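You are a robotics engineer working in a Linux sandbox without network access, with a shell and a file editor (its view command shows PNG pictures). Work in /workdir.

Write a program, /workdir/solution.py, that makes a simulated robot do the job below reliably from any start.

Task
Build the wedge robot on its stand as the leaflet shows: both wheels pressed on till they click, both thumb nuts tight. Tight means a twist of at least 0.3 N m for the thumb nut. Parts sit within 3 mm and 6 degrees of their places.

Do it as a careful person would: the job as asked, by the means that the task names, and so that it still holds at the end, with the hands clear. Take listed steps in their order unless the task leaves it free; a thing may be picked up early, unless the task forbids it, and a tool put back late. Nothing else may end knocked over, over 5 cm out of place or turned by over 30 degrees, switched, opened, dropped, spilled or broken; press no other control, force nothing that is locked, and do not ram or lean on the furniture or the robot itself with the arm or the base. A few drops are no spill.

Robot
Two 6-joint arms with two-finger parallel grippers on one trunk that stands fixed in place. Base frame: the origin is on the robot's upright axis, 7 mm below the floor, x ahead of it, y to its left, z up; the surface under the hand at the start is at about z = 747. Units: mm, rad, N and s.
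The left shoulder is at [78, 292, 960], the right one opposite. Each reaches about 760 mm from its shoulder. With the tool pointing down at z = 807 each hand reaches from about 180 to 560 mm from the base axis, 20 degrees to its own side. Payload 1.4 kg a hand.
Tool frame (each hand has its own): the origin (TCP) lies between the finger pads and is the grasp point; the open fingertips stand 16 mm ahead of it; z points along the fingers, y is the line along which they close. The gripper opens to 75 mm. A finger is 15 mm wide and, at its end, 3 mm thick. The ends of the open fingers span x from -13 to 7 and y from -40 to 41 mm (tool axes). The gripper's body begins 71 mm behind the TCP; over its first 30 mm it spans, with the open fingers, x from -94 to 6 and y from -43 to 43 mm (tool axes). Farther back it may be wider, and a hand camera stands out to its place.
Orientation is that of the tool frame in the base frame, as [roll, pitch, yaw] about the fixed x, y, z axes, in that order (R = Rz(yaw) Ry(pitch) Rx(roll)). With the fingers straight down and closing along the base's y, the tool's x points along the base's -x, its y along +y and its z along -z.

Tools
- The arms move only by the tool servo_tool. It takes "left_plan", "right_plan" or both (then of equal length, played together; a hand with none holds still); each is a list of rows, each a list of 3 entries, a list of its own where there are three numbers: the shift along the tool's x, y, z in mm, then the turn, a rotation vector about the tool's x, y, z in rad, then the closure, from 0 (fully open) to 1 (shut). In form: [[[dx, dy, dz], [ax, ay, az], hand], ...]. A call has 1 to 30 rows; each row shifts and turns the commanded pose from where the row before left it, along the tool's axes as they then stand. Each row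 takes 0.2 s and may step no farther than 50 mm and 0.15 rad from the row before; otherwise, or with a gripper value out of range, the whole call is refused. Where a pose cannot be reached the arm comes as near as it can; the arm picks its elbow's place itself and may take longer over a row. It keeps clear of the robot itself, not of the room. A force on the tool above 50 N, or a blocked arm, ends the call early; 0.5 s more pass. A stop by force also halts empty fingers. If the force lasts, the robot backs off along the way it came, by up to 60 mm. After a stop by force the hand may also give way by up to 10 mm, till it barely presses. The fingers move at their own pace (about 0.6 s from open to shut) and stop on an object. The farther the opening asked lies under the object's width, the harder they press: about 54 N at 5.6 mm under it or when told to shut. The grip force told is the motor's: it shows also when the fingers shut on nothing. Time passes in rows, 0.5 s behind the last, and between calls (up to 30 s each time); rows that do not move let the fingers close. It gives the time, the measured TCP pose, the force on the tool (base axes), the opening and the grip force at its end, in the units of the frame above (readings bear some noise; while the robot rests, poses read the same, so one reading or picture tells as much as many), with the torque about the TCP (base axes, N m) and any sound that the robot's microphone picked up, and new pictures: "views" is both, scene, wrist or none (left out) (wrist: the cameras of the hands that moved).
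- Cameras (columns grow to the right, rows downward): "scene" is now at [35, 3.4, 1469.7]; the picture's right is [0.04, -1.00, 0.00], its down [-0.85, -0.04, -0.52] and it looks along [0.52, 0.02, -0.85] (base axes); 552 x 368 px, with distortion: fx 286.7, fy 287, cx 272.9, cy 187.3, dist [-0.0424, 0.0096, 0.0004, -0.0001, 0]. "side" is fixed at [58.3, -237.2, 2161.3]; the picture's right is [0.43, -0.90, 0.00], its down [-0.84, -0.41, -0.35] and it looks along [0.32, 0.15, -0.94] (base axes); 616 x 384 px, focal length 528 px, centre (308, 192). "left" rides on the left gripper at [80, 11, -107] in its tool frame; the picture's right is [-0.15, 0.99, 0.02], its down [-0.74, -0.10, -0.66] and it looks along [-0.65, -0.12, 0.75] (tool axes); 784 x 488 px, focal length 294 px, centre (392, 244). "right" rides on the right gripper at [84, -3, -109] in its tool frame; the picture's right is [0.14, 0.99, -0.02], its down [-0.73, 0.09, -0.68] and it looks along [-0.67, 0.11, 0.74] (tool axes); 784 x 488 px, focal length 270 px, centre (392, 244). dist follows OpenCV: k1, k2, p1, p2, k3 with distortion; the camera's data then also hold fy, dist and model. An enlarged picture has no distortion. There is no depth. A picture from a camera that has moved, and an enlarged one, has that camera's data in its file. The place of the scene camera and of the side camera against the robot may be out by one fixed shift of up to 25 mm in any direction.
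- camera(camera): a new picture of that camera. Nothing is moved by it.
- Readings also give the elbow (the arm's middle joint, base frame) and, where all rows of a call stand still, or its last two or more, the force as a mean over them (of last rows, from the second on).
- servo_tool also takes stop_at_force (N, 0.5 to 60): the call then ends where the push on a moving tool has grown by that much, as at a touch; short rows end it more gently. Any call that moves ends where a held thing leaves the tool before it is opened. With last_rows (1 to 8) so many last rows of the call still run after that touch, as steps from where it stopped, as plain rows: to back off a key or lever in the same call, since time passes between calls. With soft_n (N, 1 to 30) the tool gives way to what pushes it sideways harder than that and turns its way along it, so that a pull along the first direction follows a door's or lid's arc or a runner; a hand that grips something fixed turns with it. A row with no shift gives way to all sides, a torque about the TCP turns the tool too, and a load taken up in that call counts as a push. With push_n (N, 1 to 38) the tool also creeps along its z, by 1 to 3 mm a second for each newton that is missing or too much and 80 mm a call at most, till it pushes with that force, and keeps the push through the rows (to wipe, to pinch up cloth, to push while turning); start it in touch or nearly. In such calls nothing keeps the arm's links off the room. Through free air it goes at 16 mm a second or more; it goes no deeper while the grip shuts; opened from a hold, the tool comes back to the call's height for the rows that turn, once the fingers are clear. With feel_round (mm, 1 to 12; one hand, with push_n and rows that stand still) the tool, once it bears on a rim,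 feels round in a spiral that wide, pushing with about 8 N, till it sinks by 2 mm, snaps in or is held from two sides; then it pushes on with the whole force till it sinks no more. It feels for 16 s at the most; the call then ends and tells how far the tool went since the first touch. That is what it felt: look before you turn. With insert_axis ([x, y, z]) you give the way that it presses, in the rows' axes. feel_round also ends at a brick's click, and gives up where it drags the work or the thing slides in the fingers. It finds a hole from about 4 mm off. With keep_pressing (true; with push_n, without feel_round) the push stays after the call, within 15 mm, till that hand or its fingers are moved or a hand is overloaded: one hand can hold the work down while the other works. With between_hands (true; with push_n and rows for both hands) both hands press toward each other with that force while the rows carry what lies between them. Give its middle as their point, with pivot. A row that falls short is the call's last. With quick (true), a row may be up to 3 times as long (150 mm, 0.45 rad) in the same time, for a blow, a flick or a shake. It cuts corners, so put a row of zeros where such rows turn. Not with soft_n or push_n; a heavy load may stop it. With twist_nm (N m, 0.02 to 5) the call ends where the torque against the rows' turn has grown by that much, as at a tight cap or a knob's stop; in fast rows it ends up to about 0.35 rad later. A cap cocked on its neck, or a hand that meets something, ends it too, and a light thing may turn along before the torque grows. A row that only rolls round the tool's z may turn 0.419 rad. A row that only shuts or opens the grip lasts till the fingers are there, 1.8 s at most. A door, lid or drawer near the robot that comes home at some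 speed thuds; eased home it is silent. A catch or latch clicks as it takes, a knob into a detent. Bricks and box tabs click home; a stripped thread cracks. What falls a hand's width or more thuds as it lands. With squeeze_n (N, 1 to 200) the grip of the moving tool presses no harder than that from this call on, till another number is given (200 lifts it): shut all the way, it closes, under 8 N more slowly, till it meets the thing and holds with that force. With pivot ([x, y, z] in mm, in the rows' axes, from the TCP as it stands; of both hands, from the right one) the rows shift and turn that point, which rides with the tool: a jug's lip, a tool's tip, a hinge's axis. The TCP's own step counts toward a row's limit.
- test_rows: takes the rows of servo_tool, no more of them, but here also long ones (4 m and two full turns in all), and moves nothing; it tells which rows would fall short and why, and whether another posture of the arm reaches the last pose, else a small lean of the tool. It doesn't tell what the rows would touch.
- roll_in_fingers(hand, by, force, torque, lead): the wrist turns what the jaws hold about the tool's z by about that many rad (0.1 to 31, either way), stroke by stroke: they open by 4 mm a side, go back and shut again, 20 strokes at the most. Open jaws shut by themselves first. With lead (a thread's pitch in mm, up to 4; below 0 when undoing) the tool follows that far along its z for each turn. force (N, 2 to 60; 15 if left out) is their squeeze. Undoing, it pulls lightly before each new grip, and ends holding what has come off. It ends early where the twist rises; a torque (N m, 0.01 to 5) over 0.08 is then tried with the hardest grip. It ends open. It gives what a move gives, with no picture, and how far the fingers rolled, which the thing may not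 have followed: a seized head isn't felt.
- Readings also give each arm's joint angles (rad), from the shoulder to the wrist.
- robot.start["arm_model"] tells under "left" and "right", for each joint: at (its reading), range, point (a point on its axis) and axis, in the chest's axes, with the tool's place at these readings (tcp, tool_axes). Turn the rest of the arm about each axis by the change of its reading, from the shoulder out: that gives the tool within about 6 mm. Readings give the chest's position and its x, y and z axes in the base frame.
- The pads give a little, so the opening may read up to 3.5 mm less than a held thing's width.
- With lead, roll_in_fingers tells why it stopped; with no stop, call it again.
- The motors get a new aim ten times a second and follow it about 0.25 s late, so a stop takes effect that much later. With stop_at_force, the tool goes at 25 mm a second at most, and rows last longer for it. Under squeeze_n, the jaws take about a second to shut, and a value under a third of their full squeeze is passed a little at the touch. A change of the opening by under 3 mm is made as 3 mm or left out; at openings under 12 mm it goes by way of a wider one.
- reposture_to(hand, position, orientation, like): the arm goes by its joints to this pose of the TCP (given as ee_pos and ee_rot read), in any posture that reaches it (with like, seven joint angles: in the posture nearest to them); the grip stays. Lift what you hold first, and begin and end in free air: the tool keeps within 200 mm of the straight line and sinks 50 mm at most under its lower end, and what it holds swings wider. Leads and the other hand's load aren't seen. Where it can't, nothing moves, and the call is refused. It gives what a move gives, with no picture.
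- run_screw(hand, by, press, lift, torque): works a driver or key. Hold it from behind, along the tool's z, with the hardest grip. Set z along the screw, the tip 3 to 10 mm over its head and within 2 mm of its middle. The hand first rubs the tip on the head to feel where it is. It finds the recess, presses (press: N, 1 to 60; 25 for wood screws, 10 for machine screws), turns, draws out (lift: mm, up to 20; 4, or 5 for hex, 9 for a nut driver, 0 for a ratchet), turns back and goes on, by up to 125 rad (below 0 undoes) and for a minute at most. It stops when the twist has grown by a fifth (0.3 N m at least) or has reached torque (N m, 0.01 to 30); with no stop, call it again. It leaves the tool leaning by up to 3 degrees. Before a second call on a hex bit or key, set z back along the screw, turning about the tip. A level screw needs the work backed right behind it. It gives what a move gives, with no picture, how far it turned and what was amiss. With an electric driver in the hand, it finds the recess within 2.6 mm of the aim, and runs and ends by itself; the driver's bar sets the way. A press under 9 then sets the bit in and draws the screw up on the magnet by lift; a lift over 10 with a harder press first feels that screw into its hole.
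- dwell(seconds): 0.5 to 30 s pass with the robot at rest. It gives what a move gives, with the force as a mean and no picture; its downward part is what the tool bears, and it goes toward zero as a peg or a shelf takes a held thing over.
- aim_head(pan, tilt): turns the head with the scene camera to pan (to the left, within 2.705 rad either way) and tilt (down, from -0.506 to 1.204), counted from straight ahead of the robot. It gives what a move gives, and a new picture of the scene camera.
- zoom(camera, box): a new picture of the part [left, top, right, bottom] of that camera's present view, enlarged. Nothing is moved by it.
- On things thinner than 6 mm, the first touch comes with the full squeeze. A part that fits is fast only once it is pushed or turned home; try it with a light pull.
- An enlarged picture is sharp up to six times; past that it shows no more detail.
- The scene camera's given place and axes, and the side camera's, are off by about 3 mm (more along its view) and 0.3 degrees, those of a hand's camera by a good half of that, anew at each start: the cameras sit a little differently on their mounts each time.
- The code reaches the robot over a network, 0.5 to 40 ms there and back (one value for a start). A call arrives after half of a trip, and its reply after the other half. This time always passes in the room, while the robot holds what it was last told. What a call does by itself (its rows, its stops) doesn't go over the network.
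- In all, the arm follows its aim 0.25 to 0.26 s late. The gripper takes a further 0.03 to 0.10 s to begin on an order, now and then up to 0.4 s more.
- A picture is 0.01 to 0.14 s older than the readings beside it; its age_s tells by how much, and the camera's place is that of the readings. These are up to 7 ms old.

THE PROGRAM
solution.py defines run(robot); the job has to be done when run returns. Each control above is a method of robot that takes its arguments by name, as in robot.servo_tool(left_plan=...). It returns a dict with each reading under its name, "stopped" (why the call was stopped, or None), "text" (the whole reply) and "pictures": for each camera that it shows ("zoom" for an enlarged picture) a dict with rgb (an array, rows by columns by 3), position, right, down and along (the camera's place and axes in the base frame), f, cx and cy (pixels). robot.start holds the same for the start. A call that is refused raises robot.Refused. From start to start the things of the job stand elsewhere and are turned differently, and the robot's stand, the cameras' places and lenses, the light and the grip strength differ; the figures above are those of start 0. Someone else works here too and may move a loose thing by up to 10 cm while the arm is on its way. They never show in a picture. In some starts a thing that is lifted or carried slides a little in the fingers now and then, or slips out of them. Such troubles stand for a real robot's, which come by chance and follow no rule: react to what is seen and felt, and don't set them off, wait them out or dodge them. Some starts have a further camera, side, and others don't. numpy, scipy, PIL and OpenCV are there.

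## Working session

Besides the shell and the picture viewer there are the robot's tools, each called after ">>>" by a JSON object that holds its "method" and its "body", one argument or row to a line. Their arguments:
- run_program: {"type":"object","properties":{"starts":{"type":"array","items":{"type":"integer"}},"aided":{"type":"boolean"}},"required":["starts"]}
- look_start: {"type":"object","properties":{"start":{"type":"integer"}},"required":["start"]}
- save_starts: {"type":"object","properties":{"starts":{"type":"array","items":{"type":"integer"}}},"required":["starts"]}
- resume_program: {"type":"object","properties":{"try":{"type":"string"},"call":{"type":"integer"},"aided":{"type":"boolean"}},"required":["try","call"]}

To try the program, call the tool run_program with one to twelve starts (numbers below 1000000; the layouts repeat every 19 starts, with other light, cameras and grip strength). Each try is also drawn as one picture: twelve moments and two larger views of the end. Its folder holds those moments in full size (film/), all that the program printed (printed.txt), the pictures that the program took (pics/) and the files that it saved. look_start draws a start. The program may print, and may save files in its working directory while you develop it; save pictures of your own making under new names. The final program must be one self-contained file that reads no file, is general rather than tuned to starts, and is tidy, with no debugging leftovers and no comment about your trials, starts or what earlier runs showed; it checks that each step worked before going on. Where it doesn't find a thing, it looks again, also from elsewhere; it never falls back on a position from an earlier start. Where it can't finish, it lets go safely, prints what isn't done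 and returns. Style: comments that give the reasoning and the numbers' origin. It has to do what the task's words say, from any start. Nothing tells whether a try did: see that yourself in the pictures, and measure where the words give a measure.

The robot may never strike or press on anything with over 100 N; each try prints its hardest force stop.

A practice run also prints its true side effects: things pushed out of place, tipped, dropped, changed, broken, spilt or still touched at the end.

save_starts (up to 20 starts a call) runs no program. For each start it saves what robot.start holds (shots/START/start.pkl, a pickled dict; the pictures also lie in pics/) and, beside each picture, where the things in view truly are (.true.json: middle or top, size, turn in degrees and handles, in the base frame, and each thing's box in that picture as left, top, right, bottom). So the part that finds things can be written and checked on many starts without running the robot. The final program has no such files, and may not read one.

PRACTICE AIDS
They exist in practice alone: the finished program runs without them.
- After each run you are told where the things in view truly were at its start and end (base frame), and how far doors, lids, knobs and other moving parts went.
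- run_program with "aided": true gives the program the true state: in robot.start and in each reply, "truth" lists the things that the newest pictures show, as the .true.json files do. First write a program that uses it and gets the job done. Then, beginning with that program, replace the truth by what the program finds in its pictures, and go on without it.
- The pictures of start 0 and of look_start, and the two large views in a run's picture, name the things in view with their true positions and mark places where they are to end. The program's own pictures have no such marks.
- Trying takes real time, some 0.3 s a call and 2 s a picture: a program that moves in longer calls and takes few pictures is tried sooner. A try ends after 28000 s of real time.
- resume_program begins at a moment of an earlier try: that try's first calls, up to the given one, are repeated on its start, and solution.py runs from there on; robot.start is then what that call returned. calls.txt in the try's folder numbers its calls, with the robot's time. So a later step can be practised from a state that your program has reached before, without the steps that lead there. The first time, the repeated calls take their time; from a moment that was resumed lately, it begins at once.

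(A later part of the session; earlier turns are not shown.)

```bash
cd /workdir && cat src/a_geom.py src/b_shape.py src/c_parts.py
```

```text
import cv2
import numpy as np
from scipy.optimize import least_squares
from scipy.spatial import ConvexHull
from scipy.spatial.transform import Rotation

# ---------------------------------------------------------------- geometry

DEG = np.pi / 180
EX, EY, EZ = np.eye(3)
norm = np.linalg.norm


def rotv(v):
    return cv2.Rodrigues(np.asarray(v, float))[0]


def rot_log(R):
    return Rotation.from_matrix(R).as_rotvec()


def rz(angle):
    return rotv([0, 0, angle])


def unit(v):
    v = np.asarray(v, float)
    return v / (norm(v, axis=-1, keepdims=True) + 1e-12)


def wrap(angle):
    return (angle + np.pi) % (2 * np.pi) - np.pi


def pose(R=None, p=(0, 0, 0)):
    T = np.eye(4)
    if R is not None:
        T[:3, :3] = R
    T[:3, 3] = p
    return T


def shift(*p):
    return pose(None, p)


def turn(*v):
    return pose(rotv(v))


def inv(T):
    return pose(T[:3, :3].T, -T[:3, :3].T @ T[:3, 3])


def apply(T, points):
    return np.asarray(points, float) @ T[:3, :3].T + T[:3, 3]


def as_pose(six):
    """A pose from a shift and a rotation vector."""
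    return pose(rotv(six[3:]), six[:3])


def as_six(T):
    return np.r_[T[:3, 3], rot_log(T[:3, :3])]


def between(a, b):
    """The least rotation that takes direction a to direction b."""
    axis = np.cross(a, b)
    return rotv(unit(axis) * np.arctan2(norm(axis), np.dot(a, b)))


def angle_between(a, b):
    return np.arctan2(norm(np.cross(a, b)), np.dot(a, b))


def heading(v):
    return np.arctan2(v[1], v[0])


def rowdot(a, b):
    return np.einsum('...i,...i->...', a, b)


# ------------------------------------------------------------ edge models

# A tone is a mix of R, G and B that is higher inside an edge than outside it,
# whatever lies behind (wood, table, chassis, fingers). ANY takes any contrast.
ANY = (0, 0, 0)
BLUE = (-.8, 0, .8)
GREEN = (-.6, 1.2, -.6)
RED = (.7, -1, .3)
YELLOW = (.4, .4, -.8)
LIGHT = (.58, .58, .58)
DARK = (-.58, -.58, -.58)
CORNER, MARK, ROUND = 0, 1, 2


class Shape:
    """A part as points along its edges, and as convex solids that hide things.

    A CORNER joins two faces and may be rounded off, a MARK lies on a face or in
    a hollow, and a ROUND edge is a cylinder's outline, which moves with the eye.
    """

    def __init__(self, step=2.0):
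        self.step = step
        self.rows = []
        self.solids = []
        self.hulls = []

    def add(self, at, along, face1, face2, out, kind, radius=0., tone=ANY, weight=1.):
        count = len(at)
        columns = (at, along, face1, face2, out, tone, (kind, radius, weight))
        self.rows.append(np.stack([np.broadcast_to(np.asarray(c, float), (count, 3)) for c in columns], 1))

    def line(self, a, b, face1, face2, out, kind, **style):
        a, b = np.asarray(a, float), np.asarray(b, float)
        count = max(1, int(norm(b - a) / self.step + .137))
        at = a + np.outer((np.arange(count) + .5) / count, b - a)
        self.add(at, unit(b - a), face1, face2, out, kind, **style)

    def solid(self, corners, slack=.12):
        corners = np.asarray(corners, float)
        planes = np.unique(np.round(ConvexHull(corners).equations, 5), axis=0)
        planes[:, 3] += slack
        self.solids.append(planes)
        self.hulls.append(corners)

    def prism(self, outline, lo, hi, frame=np.eye(4), stands=False, hides=True, **style):
        """An anticlockwise outline drawn along z. If it stands on a face, its foot is a hollow edge."""
        R = frame[:3, :3]
        foot, top = (apply(frame, [(x, y, z) for x, y in outline]) for z in (lo, hi))
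        sides = unit(np.cross(np.roll(foot, -1, 0) - foot, R[:, 2]))
        for i, side in enumerate(sides):
            j = (i + 1) % len(foot)
            self.line(top[i], top[j], side, R[:, 2], side, CORNER, **style)
            self.line(foot[j], top[j], side, sides[j], side, CORNER, **style)
            if stands:
                self.line(foot[i], foot[j], side, R[:, 2], side - R[:, 2], MARK,
                          tone=style.get('tone', ANY), weight=.5)
            else:
                self.line(foot[i], foot[j], side, -R[:, 2], side, CORNER, **style)
        if hides:
            self.solid(np.vstack([foot, top]), .12 + .42 * style.get('radius', 0))

    def box(self, xs, ys, zs, **style):
        (x0, x1), (y0, y1) = sorted(xs), sorted(ys)
        self.prism([(x0, y0), (x1, y0), (x1, y1), (x0, y1)], *zs, **style)

    def loop(self, radii, z, frame, facing, kind, **style):
        """A closed curve round z, on a face that looks up (facing 1) or down (-1)."""
        R = frame[:3, :3]
        if np.isscalar(radii):
            radii = np.full(max(14, 2 * int(np.pi * radii / self.step + .137)), radii)
        angles = np.arange(len(radii)) * 2 * np.pi / len(radii)
        at = apply(frame, np.c_[radii * np.cos(angles), radii * np.sin(angles), 0 * angles + z])
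        along = unit(np.roll(at, -1, 0) - np.roll(at, 1, 0))
        out = np.cross(along, R[:, 2])
        self.add(at, along, out if kind == CORNER else facing * R[:, 2], facing * R[:, 2], out, kind, **style)

    def cylinder(self, r, lo, hi, frame=np.eye(4), ends=(-1, 1), radius=0., **style):
        axis = frame[:3, 2]
        a, b = apply(frame, [(0, 0, lo + radius), (0, 0, hi - radius)])
        for sense in (1, -1):
            self.line(a, b, axis, axis, sense * axis, ROUND, radius=r, **style)
        for end in ends:
            self.loop(r, hi if end > 0 else lo, frame, end, CORNER, radius=radius, **style)
        self.drum(r, lo, hi, frame, .12 + .42 * radius)

    def drum(self, r, lo, hi, frame=np.eye(4), slack=.12):
        angles = np.arange(20) * np.pi / 10
        self.solid(apply(frame, [(r * np.cos(a), r * np.sin(a), z) for a in angles for z in (lo, hi)]), slack)

    def patch(self, outline, z, trim=0., **style):
        """Paint on a face that looks up; trim leaves its rounded corners out."""
        corners = np.array([(x, y, z) for x, y in outline], float)
        for a, b in zip(corners, np.roll(corners, -1, 0)):
            along = unit(b - a)
            self.line(a + trim * along, b - trim * along, EZ, EZ, np.cross(along, EZ), MARK, **style)

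    def finish(self, scale=1.):
        table = np.concatenate(self.rows) if self.rows else np.zeros((0, 7, 3))
        self.at, self.along, self.face1, self.face2, self.out, self.tone = table[:, :6].transpose(1, 0, 2).copy()
        self.kind, self.radius, self.weight = table[:, 6].T.copy()
        self.at *= scale
        self.radius *= scale
        self.solids = [planes * (1, 1, 1, scale) for planes in self.solids]
        self.hulls = [corners * scale for corners in self.hulls]
        self.corners = np.vstack(self.hulls)
        self.middle = (self.corners.min(0) + self.corners.max(0)) / 2
        self.reach = norm(self.corners - self.middle, axis=1).max()
        return self

    def hides(self, points, eye):
        """Which of these points the solids hide from the eye (all in the part's frame)."""
        hidden = np.zeros(len(points), bool)
        for planes in self.solids:
            near = points @ planes[:, :3].T + planes[:, 3]
            far = planes[:, :3] @ eye + planes[:, 3]
            cross = near / np.where(near == far, 1e-9, near - far)
            enter = np.where(near > far, cross, 0).max(1)
            leave = np.where(near < far, cross, 1).min(1)
            hidden |= (np.maximum(enter, 0) < np.minimum(leave, 1)) & ~((near > 0) & (far > 0)).any(1)
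        return hidden

    def gap(self, points):
        """About how far these points (part's frame) are outside the part."""
        return np.min([(points @ planes[:, :3].T + planes[:, 3]).max(1) for planes in self.solids], axis=0)

    def seen_from(self, eye):
        """The visible edge points: place, direction, outward side, tone, weight and number."""
        look = unit(eye - self.at)
        open1, open2 = rowdot(look, self.face1), rowdot(look, self.face2)
        corner, mark, round_ = (self.kind == k for k in (CORNER, MARK, ROUND))
        outline = corner & (open1 * open2 <= 0)
        crease = corner & (open1 > 0) & (open2 > 0)
        bisector = self.face1 + self.face2
        across = unit(np.cross(self.along, look))
        out = np.where(outline[:, None], across * np.sign(rowdot(across, bisector))[:, None], self.out)
        out[crease] = unit(bisector[crease])
        out[round_] = unit(np.cross(self.out[round_], look[round_]))
        # A rounded corner is a thin cylinder set in from the sharp one.
        inset = corner[:, None] * bisector / (1.001 + rowdot(self.face1, self.face2))[:, None]
        at = self.at + self.radius[:, None] * (out - inset)
        # Gloss on a rounded crease blurs its place, so such creases count less.
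        weight = self.weight / np.where(crease, 1 + (2.5 * self.radius) ** 2, 1)
        keep = np.flatnonzero(outline | crease | round_ | (mark & (open1 > .1) & (open2 > .1)))
        keep = keep[~self.hides(at[keep] + .2 * look[keep], eye)]
        tone = self.tone * ~crease[:, None]
        return at[keep], self.along[keep], out[keep], tone[keep], weight[keep], keep


# ------------------------------------------------------------- the parts

def chassis_shape(scale):
    s = Shape(3.)
    body = dict(radius=.5, stands=True)
    s.box((-70, 70), (-75, 75), (0, 4), radius=.5, weight=.5)
    s.box((-70, 70), (-75, -52.1), (4, 15.8), **body)
    s.box((-67, 67), (72, 75), (4, 27.8), **body)
    s.box((-9, 9), (53.1, 72), (4, 27.7), **body)
    for d in (1, -1):
        for ys, top in (((-50, 28.5), 27.8), ((28.5, 39.5), 9), ((39.5, 75), 27.8)):
            s.box((d * 67, d * 70), ys, (4, top), **body)
        s.box((d * 20, d * 17), (19.4, 48.6), (4, 12), **body)
        for e in (1, -1):
            s.box((d * 20, d * 67), (34 + e * 11.6, 34 + e * 14.6), (4, 12), **body)
        for x, long, wide in ((-22, 28.6, 15.6), (40, 14.6, 12.6)):
            s.box((x + d * long, x + d * (long + 3)), (-19 - wide, -13 + wide), (4, 11), **body)
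            s.box((x - long, x + long), (-16 + d * wide, -16 + d * (wide + 3)), (4, 11), **body)
    for x, y, foot, top in ((48, -63, 16, 27), (-48, -63, 16, 27), (0, -63, 16, 43), (0, 63, 28, 43)):
        s.cylinder(3, foot, top - 1.5, shift(x, y, 0), ends=(), weight=.3 if x else 1)
        s.loop(1.9, top, shift(x, y, 0), 1, MARK)
    return s.finish(scale)
```

```bash
cd /workdir && cat src/d_view.py
```

```text
# ---------------------------------------------------- pictures and fitting

class View:
    """A picture without distortion, and the pose T of its camera."""

    def __init__(self, picture, T=None):
        self.rgb = np.ascontiguousarray(picture['rgb'])
        self.height, self.width = self.rgb.shape[:2]
        self.f = picture['f']
        # The given centre counts from a pixel's corner, arrays from its middle.
        self.centre = np.array([picture['cx'], picture['cy']]) - .5
        self.T = camera_pose(picture) if T is None else T
        self.covered = np.zeros(self.rgb.shape[:2], np.uint8)
        self.blurs = {}

    def blurred(self, sigma):
        if sigma not in self.blurs:
            self.blurs[sigma] = cv2.GaussianBlur(self.rgb.astype(np.float32), (0, 0), sigma)
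        return self.blurs[sigma]

    def pixels(self, local):
        return self.centre + self.f * local[..., :2] / np.maximum(local[..., 2:], 5)

    def project(self, points):
        return self.pixels(apply(inv(self.T), points))

    def ray(self, pixel):
        flat = (np.asarray(pixel, float) - self.centre) / self.f
        return unit(np.concatenate([flat, np.ones(flat.shape[:-1] + (1,))], -1) @ self.T[:3, :3].T)

    def on_level(self, pixel, z):
        ray = self.ray(pixel)
        return self.T[:3, 3] + ray * (z - self.T[2, 3]) / np.minimum(ray[..., 2:], -1e-3)

    def pixels_per_mm(self, point):
        return self.f / max(apply(inv(self.T), point)[2], 20)

    def shows(self, pixels, margin=3):
        u, v = np.round(pixels).astype(int).T
        inside = (u >= margin) & (v >= margin) & (u < self.width - margin) & (v < self.height - margin)
        return inside & (self.covered[v.clip(0, self.height - 1), u.clip(0, self.width - 1)] == 0)

    def cover(self, corners, margin=0):
        """Blank out a convex body, with a margin in pixels."""
        hull = cv2.convexHull(np.round(self.project(corners)).clip(-2e4, 2e4).astype(np.int32))
        cv2.fillConvexPoly(self.covered, hull, 1)
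        if margin >= 1:
            cv2.polylines(self.covered, [hull], True, 1, int(2 * margin))


def camera_pose(picture):
    axes = np.array([picture['right'], picture['down'], picture['along']], float).T
    return pose(Rotation.from_matrix(axes).as_matrix(), picture['position'])


class Edges:
    """Where a part's edges would lie in a view, with the part at pose T."""

    def __init__(self, view, shape, T, others=()):
        self.view = view
        eye = view.T[:3, 3]
        at, along, out, tone, weight, index = shape.seen_from(apply(inv(T), eye))
        to_camera = inv(view.T) @ T
        local = apply(to_camera, at)
        keep = view.shows(view.pixels(local)) & (local[:, 2] > 20)
        for other, place in others:
            back = inv(place)
            keep[keep] = ~other.hides(apply(back @ T, at[keep]), apply(back, eye))
        self.share = weight[keep].sum() / max(weight.sum(), 1e-9)
        self.at, self.tone, self.index, local = at[keep], tone[keep], index[keep], local[keep]
        R = to_camera[:3, :3]
        self.pixel = view.pixels(local)
        self.zoom = view.f / local[:, 2]
        run = (view.pixels(local + .01 * along[keep] @ R.T) - self.pixel) * 100
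        self.run = unit(run)
        normal = self.run[:, ::-1] * (1, -1)
        outward = rowdot(view.pixels(local + .01 * out[keep] @ R.T) - self.pixel, normal)
        self.normal = normal * np.where(outward < 0, -1, 1)[:, None]
        # An edge that points at the eye crowds its points together; they then count less.
        self.spacing = norm(run, axis=1) * shape.step
        self.weight = weight[keep] * np.minimum(1, norm(run, axis=1) / self.zoom) * shape.step
        pull = np.c_[self.normal, -rowdot(self.normal, local[:, :2]) / local[:, 2]] * self.zoom[:, None] @ R
        self.slope = np.c_[pull, np.cross(self.at, pull)]

    def search(self, span, keep=4):
        """The strongest steps of colour within span pixels across each point: offsets and strengths."""
        stride = 1. if span < 14 else 2.
        image = self.view.blurred(.8 * stride)
        count = int(np.ceil(span / stride)) + 2
        offsets = np.arange(-count, count + 1) * stride
        grid = self.pixel[:, None] + offsets[None, :, None] * self.normal[:, None]
        aside = (self.run * np.clip(self.spacing / 5, .5, 2)[:, None])[:, None]
        profile = np.mean([cv2.remap(image, (grid + k * aside).astype(np.float32), None, cv2.INTER_LINEAR,
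                                     borderMode=cv2.BORDER_REPLICATE) for k in (-2, -1, 0, 1, 2)], axis=0)
        fall = profile[:, :-2] - profile[:, 2:]
        size = norm(fall, axis=2)
        toned = rowdot(fall, self.tone[:, None])
        strength = np.where(self.tone.any(1)[:, None], np.minimum(size, 2.5 * toned), size)
        before, mid, after = strength[:, :-2], strength[:, 1:-1], strength[:, 2:]
        contrast = mid / (profile[:, 2:-2].max(2) + 30)
        # 4 % is what grain and wood figure reach; from 20 % on an edge is beyond doubt.
        score = np.where((mid >= before) & (mid > after), np.clip((contrast - .04) / .16, 0, 1.5), 0)
        place = offsets[2:-2] + stride * .5 * (after - before) / np.maximum(2 * mid - before - after, 1e-6)
        best = np.argsort(-score, axis=1)[:, :keep]
        score = np.take_along_axis(score, best, 1)
        mid = np.take_along_axis(mid, best, 1) * (score > 0)
        place = np.where(score > 0, np.take_along_axis(place, best, 1), 1e3)
        # Sharpening puts a faint echo some three pixels beside each strong edge.
        beside = np.abs(place[:, :, None] - place[:, None]) < 5 * stride
        echo = (beside & (mid[:, :, None] < .3 * mid[:, None])).any(2)
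        return np.where(echo, 1e3, place), np.sqrt(np.minimum(score, 1)) * ~echo


class Fit:
    """A fitted pose, the share of its edges that were found, and how much edge (mm) was in view."""

    def __init__(self, T, support=0., length=0., information=None):
        self.T, self.support, self.length, self.information = T, support, length, information


def belief(mm, rad, frame=np.eye(4)):
    """Information on a small move of a part, from spreads along the axes of a frame given in the part's."""
    R, p = frame[:3, :3], frame[:3, 3]
    change = np.zeros((6, 6))
    change[:3, :3] = change[3:, 3:] = R.T
    change[:3, 3:] = R.T @ np.cross(p, np.eye(3))
    spread = np.r_[np.broadcast_to(mm, 3), np.broadcast_to(rad, 3)]
    return change.T @ np.diag(spread ** -2.) @ change


def fit(views, shape, T, prior, span=3., others=(), expected=None):
    """Move a part from T till its edges lie on the views'. They are sought within span mm."""
    expected = T if expected is None else expected
    information, support, length = prior, 0., 0.
    while True:
        last = span < .45
        slopes, places, strengths, weights, widths, errors = [], [], [], [], [], []
        for view in views:
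            edges = Edges(view, shape, T, others)
            if len(edges.at) < 3:
                continue
            place, strength = edges.search(np.clip(span * np.median(edges.zoom), 3, 45))
            slopes.append(edges.slope)
            places.append(place)
            strengths.append(strength)
            weights.append(edges.weight)
            widths.append(np.maximum(span * edges.zoom * .5, .9))
            # An edge is good to 0.3 pixel and 0.08 mm of model, and errs alike over some 8 mm.
            errors.append(np.hypot(.3, .08 * edges.zoom))
        if not slopes:
            return Fit(T, 0., 0., prior)
        slope, place, strength, weight, width, error = (
            np.concatenate(x) for x in (slopes, places, strengths, weights, widths, errors))
        off = -as_six(inv(T) @ expected)
        move, rows = np.zeros(6), np.arange(len(place))
        for narrowing in (1.5, 1.2, 1, .85, .7, .7):
            miss = place - (slope @ move)[:, None]
            trust = strength / (1 + (miss / (width[:, None] * narrowing)) ** 2) ** 2
            pick = trust.argmax(1)
            w = trust[rows, pick] * weight / 8 / error ** 2
            information = prior + slope.T @ (slope * w[:, None])
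            move = np.linalg.solve(information, slope.T @ (w * place[rows, pick]) - prior @ off)
        T = T @ as_pose(move)
        if last:
            hit = np.abs(place - (slope @ move)[:, None]) < 3 * error[:, None]
            length = weight.sum()
            support = (weight * (hit * np.minimum(1, 2 * strength)).max(1)).sum() / length
            return Fit(T, support, length / len(views), information)
        span *= .55


class Matcher:
    """Slides a part's edges over a coarse copy of a view, to come within fit's span."""

    def __init__(self, view, point, grain):
        self.view = view
        self.cell = max(1., grain * view.pixels_per_mm(point))
        size = (int(view.width / self.cell), int(view.height / self.cell))
        self.factor = np.array(size) / (view.width, view.height)
        small = cv2.GaussianBlur(cv2.resize(view.rgb, size, interpolation=cv2.INTER_AREA).astype(np.float32),
                                 (0, 0), .6)
        level = small.max(2, keepdims=True) + 30
        self.du, self.dv = (cv2.Sobel(small, cv2.CV_32F, a, 1 - a) / (4 * level) for a in (1, 0))
        self.blank = cv2.resize(view.covered, size, interpolation=cv2.INTER_NEAREST) > 0
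        self.maps = {}

    def response(self, tone, sector):
        key = (tone, sector if any(tone) else sector % 8)
        if key not in self.maps:
            c, s = np.cos(sector * np.pi / 8), np.sin(sector * np.pi / 8)
            across, along = -(c * self.du + s * self.dv), c * self.dv - s * self.du
            if any(tone):
                strength = across @ np.array(tone) - np.abs(along @ np.array(tone))
            else:
                strength = norm(across, axis=2) - 1.5 * norm(along, axis=2)
            strength = np.maximum(strength, 0).astype(np.float32)
            strength = strength / (strength + .12)
            strength[self.blank] = .15
            self.maps[key] = np.pad(cv2.GaussianBlur(strength, (0, 0), .7), 1, constant_values=.15)
        return self.maps[key]

    def slide(self, shape, T, span, others=(), level=False):
        """The best score within span mm across the view, and the pose for it (at T's height if level)."""
        view = self.view
        edges = Edges(view, shape, T, others)
        if len(edges.at) < 8:
            return 0., T
        middle = apply(T, shape.middle)
        count = int(np.ceil(span * view.pixels_per_mm(middle) / self.cell))
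        steps = np.arange(-count, count + 1)
        some = slice(None, None, 1 + len(edges.at) // 350)
        cells = np.round((edges.pixel[some] + .5) * self.factor + .5).astype(int)
        sectors = np.round(heading(edges.normal[some].T) * 8 / np.pi).astype(int) % 16
        weight = edges.weight[some]
        kinds, kind = np.unique(np.c_[edges.tone[some], sectors], axis=0, return_inverse=True)
        total = np.zeros((len(steps), len(steps)))
        for k, row in enumerate(kinds):
            response = self.response(tuple(row[:3]), int(row[3]))
            these = kind.ravel() == k
            u = (cells[these, 0, None] + steps).clip(0, response.shape[1] - 1)
            v = (cells[these, 1, None] + steps).clip(0, response.shape[0] - 1)
            total += np.tensordot(weight[these], response[v[:, :, None], u[:, None, :]], 1)
        v, u = np.unravel_index(total.argmax(), total.shape)
        pixel = view.project(middle) + steps[[u, v]] / self.factor
        eye = view.T[:3, 3]
        if level:
            moved = shift(*(view.on_level(pixel, middle[2]) - middle)) @ T
        else:
            moved = shift(*eye) @ pose(between(middle - eye, view.ray(pixel))) @ shift(*-eye) @ T
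        return total.max() / weight.sum(), moved


def seek(view, shape, guesses, prior, span, others=(), level=False, grain=1.2, tries=3):
    """Fit the most promising of several rough poses, each first slid by up to span mm."""
    matcher = Matcher(view, apply(guesses[0], shape.middle), grain)
    slid = sorted((matcher.slide(shape, T, span, others, level) for T in guesses), key=lambda s: -s[0])
    fits = [fit([view], shape, T, prior, 2.5 * grain, others) for _, T in slid[:tries]]
    return max(fits, key=lambda f: f.support)
```

```bash
cd /workdir && cat src/e_arm.py src/f_cal.py
```

```text
# ------------------------------------------------------------- the robot

TOOL_DOWN = np.diag([-1., 1, -1])
OPENING = 75.


class Trouble(Exception):
    """A step did not work; the caller may try it afresh."""


class Arm:
    """One arm. Poses given to it and by it are true ones; only `read` and `aim` are in the motors' terms."""

    def __init__(self, rig, side):
        self.rig, self.side = rig, side
        self.sign = 1 if side == 'left' else -1
        model = rig.state['arm_model'][side]
        real = [0, 1, 3, 4, 5, 6]
        point, axis, at, span = (np.array(model[k])[real] for k in ('point', 'axis', 'at', 'range'))
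        point = point + rig.state['chest position']
        tool = pose(Rotation.from_matrix(np.array(model['tool_axes']).T).as_matrix(),
                    np.add(model['tcp'], rig.state['chest position']))
        # The last two axes cross in the arm's plane, which gives the joints in closed form.
        wrist = point[5] + axis[5] * (axis[5] @ (point[4] - point[5]))
        self.foot = np.r_[point[0, :2], point[1, 2]]
        self.links = norm([point[1] - self.foot, point[2] - point[1], point[3] - point[2], wrist - point[3]], axis=1)
        self.wrist = apply(inv(tool), wrist)
        q = self.angles(tool)
        sense = np.sign(rowdot(axis, self.joints(q)[1]))
        self.limits = np.sort(q[:, None] + sense[:, None] * (span - at[:, None]), axis=1)
        self.errors = np.zeros(9)
        self.mount_given = inv(self.read) @ camera_pose(rig.state['pictures'][side])
        self.mount = self.mount_given
        self.aim = self.read
        self.closure = 0.

    def angles(self, T):
        """Swing, shoulder, elbow, wrist pitch, wrist tilt and roll for a tool pose (elbow 0: out of reach)."""
        _, upper, fore, neck = self.links
        wrist = apply(T, self.wrist) - self.foot
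        swing = heading(wrist)
        R = rz(-swing) @ T[:3, :3]
        pitch = np.arctan2(R[0, 2], R[2, 2]) % (2 * np.pi)
        R = rotv([0, -pitch, 0]) @ R
        out = norm(wrist[:2]) - self.links[0] - neck * np.sin(pitch)
        up = wrist[2] - neck * np.cos(pitch)
        elbow = np.arccos(np.clip((out ** 2 + up ** 2 - upper ** 2 - fore ** 2) / (2 * upper * fore), -1, 1))
        shoulder = np.arctan2(out, up) - np.arctan2(fore * np.sin(elbow), upper + fore * np.cos(elbow))
        return np.array([swing, shoulder, elbow, pitch - shoulder - elbow,
                         np.arctan2(-R[1, 2], R[2, 2]), np.arctan2(-R[0, 1], R[0, 0])])

    def joints(self, q):
        """The joints' places and axes, and the tool's pose."""
        steps = (np.zeros(3), self.links[0] * EX, *(length * EZ for length in self.links[1:]), np.zeros(3))
        R, p, places, axes = np.eye(3), self.foot, [], []
        for angle, step, axis in zip(q, steps, (EZ, EY, EY, EY, EX, EZ)):
            p = p + R @ step
            places.append(p)
            axes.append(R @ axis)
            R = R @ rotv(angle * axis)
        return np.array(places), np.array(axes), pose(R, p - R @ self.wrist)

    def tool_at(self, q):
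        return self.joints(q)[2]

    def joint_error(self, q, errors=None):
        """True less read angles: a fixed offset each, and sag in step with the lever of the hand's weight."""
        errors = self.errors if errors is None else errors
        places, axes, tool = self.joints(q)
        lever = rowdot(np.cross(apply(tool, (-30, 0, -110)) - places, -EZ), axes) / 300
        return errors[:6] + lever * errors[[8, 6, 7, 8, 8, 8]]

    def true_from(self, read, errors=None):
        q = self.angles(read)
        return self.tool_at(q + self.joint_error(q, errors)) @ inv(self.tool_at(q)) @ read

    def motor_angles(self, T):
        q = self.angles(T)
        return q - self.joint_error(q - self.joint_error(q))

    def room(self, T):
        """How far (rad) the nearest joint is from its end at this pose; below 0 it can't be reached."""
        q = self.angles(T)
        both = np.array([q, q - self.errors[:6]])
        # A nearly straight elbow can't be steered, so 0.3 rad counts as its end.
        return min((both - self.limits[:, 0]).min(), (self.limits[:, 1] - both).min(), both[:, 2].min() - .3) - .03

    @property
    def read(self):
        state = self.rig.state
        return pose(Rotation.from_euler('xyz', state[self.side + '_ee_rot']).as_matrix(), state[self.side + '_ee_pos'])

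    @property
    def tool(self):
        return self.true_from(self.read)

    @property
    def width(self):
        return self.rig.state[self.side + '_gripper_width']

    @property
    def force(self):
        state = self.rig.state
        return np.array(state.get(self.side + '_mean force', state[self.side + '_force']))

    def rows(self, aims):
        rows = []
        for aim in aims:
            step = as_six(inv(self.aim) @ aim)
            rows.append([step[:3].tolist(), step[3:].tolist(), float(self.closure)])
            self.aim = aim
        return rows

    def split(self, aims):
        """The same way in steps that one row may take."""
        steps, last = [], self.aim
        for aim in aims:
            move = as_six(inv(last) @ aim)
            count = int(max(norm(move[:3]) / 45, norm(move[3:]) / .14)) + 1
            steps += [last @ as_pose(move * (i + 1) / count) for i in range(count)]
            last = aim
        return steps

    def send(self, aims, **options):
        aims = self.split(aims)
        for i in range(0, len(aims), 30):
            reply = self.rig.call('servo_tool', **{self.side + '_plan': self.rows(aims[i:i + 30])}, **options)
            if reply['stopped']:
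                self.aim = self.read
                break
        return reply

    def follow(self, poses, **options):
        return self.send([self.tool_at(self.motor_angles(T)) for T in poses], **options)

    def swing_to(self, goal, **options):
        a, b = self.angles(self.aim), self.motor_angles(goal)
        count = int(np.abs(b - a).max() / .1) + 1
        return self.send([self.tool_at(a + (b - a) * min(1, (i + 1) / count)) for i in range(count + 1)], **options)

    def look(self, point=None, radius=60):
        view = self.rig.picture(self.side, self.tool @ self.mount, point, radius)
        view.T = self.tool @ self.mount
        return view


class Rig:
    """The robot: its latest readings, its arms and its cameras."""

    def __init__(self, robot):
        self.robot, self.state = robot, robot.start
        self.lenses = dict(robot.start['pictures'])
        self.scene_fix = np.eye(4)
        self.arms = [Arm(self, side) for side in ('left', 'right')]

    def call(self, name, **arguments):
        try:
            reply = getattr(self.robot, name)(**arguments)
        except self.robot.Refused as refusal:
            raise Trouble(f'{name} was refused: {refusal}') from None
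        if 'left_ee_pos' in reply:
            self.state = reply
        return reply

    def picture(self, camera, T, point, radius):
        """A view of the camera at pose T, enlarged round a point if one is given."""
        whole = View(self.lenses[camera], T)
        size = np.array([whole.width, whole.height])
        centre, half = size / 2, size / 2
        if point is not None:
            flat = (whole.project(point) - whole.centre) / whole.f
            bend = 1 + self.lenses[camera].get('dist', [0])[0] * min(flat @ flat, 2)
            centre = whole.centre + whole.f * flat * bend
            half = radius * whole.pixels_per_mm(point) * np.sqrt(1 + flat ** 2)
            # Past six times an enlarged picture shows nothing more.
            half = size * np.clip((half / size).max(), 1 / 13, .5)
            centre = centre.clip(half, size - half)
        box = [int(round(x)) for x in np.r_[centre - half, centre + half]]
        return View(self.call('zoom', camera=camera, box=box)['pictures']['zoom'], T)

    def aim_head(self, pan, tilt):
        self.lenses['scene'] = self.call('aim_head', pan=float(pan), tilt=float(tilt))['pictures']['scene']

    def look(self, point=None, radius=60):
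        return self.picture('scene', self.scene_fix @ camera_pose(self.lenses['scene']), point, radius)


# ------------------------------------------------------------ calibration

# The task gives the table as about 747 high, give or take a centimetre or so;
# board and stand add 28. It only aims the first looks.
ROUGH_CHASSIS_Z = 770.


def hsv_of(view):
    hsv = cv2.cvtColor(view.blurred(.8) / 255, cv2.COLOR_RGB2HSV)
    return hsv[..., 0], hsv[..., 1], hsv[..., 2]


def shaken(view, shape, found, prior, others=()):
    """A fit can lock on the wrong side of a thin rail: try again from 3 mm to each side."""
    for _ in range(3):
        tries = [fit([view], shape, found.T @ shift(*(3 * d * axis)), prior, 2.5, others)
                 for axis in np.eye(3) for d in (1, -1)]
        best = max(tries, key=lambda f: f.support)
        if best.support < found.support + .02:
            break
        found = best
    return found


def park_pose(arm):
    swing = arm.sign * 62 * DEG
    return pose(rz(swing) @ TOOL_DOWN, np.r_[(arm.foot + rz(swing) @ (215 * EX))[:2], 1000])


def find_chassis(rig):
    """The chassis as the head camera sees it, good to some centimetres."""
    shape = chassis_shape(.96)
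    whole = rig.look()
    hue, saturation, _ = hsv_of(whole)
    # It is the most deeply orange thing of its size on the table.
    orange = cv2.blur(saturation ** 2 * ((hue < 30) | (hue > 355)), (25, 25))
    places = whole.on_level(np.dstack(np.meshgrid(np.arange(whole.width), np.arange(whole.height))),
                            ROUGH_CHASSIS_Z + 15)
    orange[(np.abs(places[..., 0] - 450) > 250) | (np.abs(places[..., 1]) > 420)] = 0
    for _ in range(4):
        v, u = np.unravel_index(orange.argmax(), orange.shape)
        cv2.circle(orange, (int(u), int(v)), 30, 0, -1)
        view = rig.look(places[v, u], 125)
        guesses = [pose(rz(yaw * DEG), places[v, u] - 15 * EZ + view.ray(view.project(places[v, u])) * nearer)
                   for yaw in range(-150, -29, 3) for nearer in (-30, 0, 30)]
        prior = belief(40, (.005, .005, .1))
        found = shaken(view, shape, seek(view, shape, guesses, prior, 45, grain=1.6), prior)
        if found.support > .55:
            return found.T
    raise Trouble('the chassis was not found')


class Calibration:
    """The joints' errors, the hand cameras' seats, the kit's size and the chassis's place, from looks at it."""

    # Spreads: joint offsets and sag (rad), then a camera's seat (mm, rad) as the task gives it.
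    ARM = np.r_[[.03] * 3, [.07] * 3, [.015] * 3, [1.8] * 3, [.003] * 3]

    def __init__(self, rig, rough):
        self.rig, self.rough = rig, rough
        self.shape = chassis_shape(1.)
        self.spread = np.r_[.03, 25, 25, 25, .01, self.ARM, self.ARM]
        self.values = np.zeros(len(self.spread))
        self.looks = []

    def unpack(self, values):
        values = values * self.spread
        place = pose(rz(heading(self.rough[:3, 0]) + values[4]), self.rough[:3, 3] + values[1:4])
        return .96 + values[0], place, dict(zip(self.rig.arms, values[5:].reshape(2, -1)))

    def expected(self, values, arm, read):
        """The full-size chassis that would look the same to the hand's camera, in that camera's frame."""
        scale, place, arms = self.unpack(values)
        T = inv(arm.true_from(read, arms[arm][:9]) @ arm.mount_given @ as_pose(arms[arm][9:])) @ place
        return pose(T[:3, :3], T[:3, 3] / scale)

    def misses(self, values):
        return np.array([as_six(inv(self.expected(values, arm, read)) @ found.T)
                         for arm, read, _, found in self.looks])

    def solve(self):
        trust = np.array([[min(1, found.support / .7) ** 4] for *_, found in self.looks])
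        # This model of the arm is good to some 0.7 mm and 0.003 rad.
        error = np.r_[[.7] * 3, [.003] * 3]
        for _ in range(3):
            self.values = least_squares(lambda x: np.r_[(self.misses(x) / error * trust).ravel(), x],
                                        self.values, max_nfev=4).x
            trust = np.minimum(trust, 3 / np.abs(self.misses(self.values) / error).max(1, keepdims=True))
        self.scale, self.place, arms = self.unpack(self.values)
        for arm, values in arms.items():
            arm.errors, arm.mount = values[:9], arm.mount_given @ as_pose(values[9:])

    def measure(self, arm, read, view, doubt):
        T = self.expected(self.values, arm, read)
        middle = apply(T, self.shape.middle)
        rolls = np.arange(-doubt, doubt + 1) * 2.5 * DEG
        guesses = [shift(*(middle * (1 + farther))) @ turn(*(unit(middle) * roll)) @ shift(*-middle) @ T
                   for roll in rolls for farther in np.arange(-min(doubt, 3), min(doubt, 3) + 1) * .04]
        prior = belief(20, .1)
        return shaken(view, self.shape, seek(view, self.shape, guesses, prior, 6 + 12 * doubt, grain=1.5), prior)

    def look(self, arm):
        count = sum(look[0] is arm for look in self.looks)
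        doubt = (6, 4, 3, 2, 1)[min(count, 4)]
        view = arm.look(self.unpack(self.values)[1][:3, 3] + 15 * EZ, 90 + 8 * doubt)
        view.T = np.eye(4)
        self.looks.append((arm, arm.read, view, self.measure(arm, arm.read, view, doubt)))
        self.solve()

    def viewpoints(self, arm):
        """Poses that turn every joint a good way: share of the way out, height, yaw, lean out and lean aside."""
        for share, height, yaw, out, aside in ((.75, 170, 0, 15, 0), (.85, 150, -50, 20, 15), (1, 110, -95, 15, 0),
                                               (1, 90, -30, 35, -15), (1, 90, 95, 25, 0), (.9, 110, 50, 5, -15),
                                               (.55, 130, 0, 0, 20)):
            for more in range(0, 50, 5):
                place = self.unpack(self.values)[1][:3, 3]
                way = (place - arm.foot) * (1, 1, 0)
                lean = rotv(rz(heading(way)) @ (aside * DEG, -(out + more) * DEG, 0))
                R = lean @ rz(heading(way) + yaw * DEG) @ TOOL_DOWN
                T = pose(R, place - (1 - share) * way + height * EZ)
                if arm.room(T) > .05:
                    yield T
                    break

    def run(self):
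        for arm in self.rig.arms:
            for T in self.viewpoints(arm):
                arm.swing_to(T)
                self.look(arm)
            arm.swing_to(park_pose(arm))
        self.looks = [(arm, read, view, max(found, self.measure(arm, read, view, 0), key=lambda f: f.support))
                      for arm, read, view, found in self.looks]
        self.solve()
        view = self.rig.look(self.rough[:3, 3] + 15 * EZ, 105)
        eye = view.T[:3, 3]
        seen = fit([view], chassis_shape(self.scale),
                   pose(self.rough[:3, :3], eye + (self.rough[:3, 3] - eye) * self.scale / .96), belief(20, .01))
        self.rig.scene_fix = self.place @ inv(seen.T)
```

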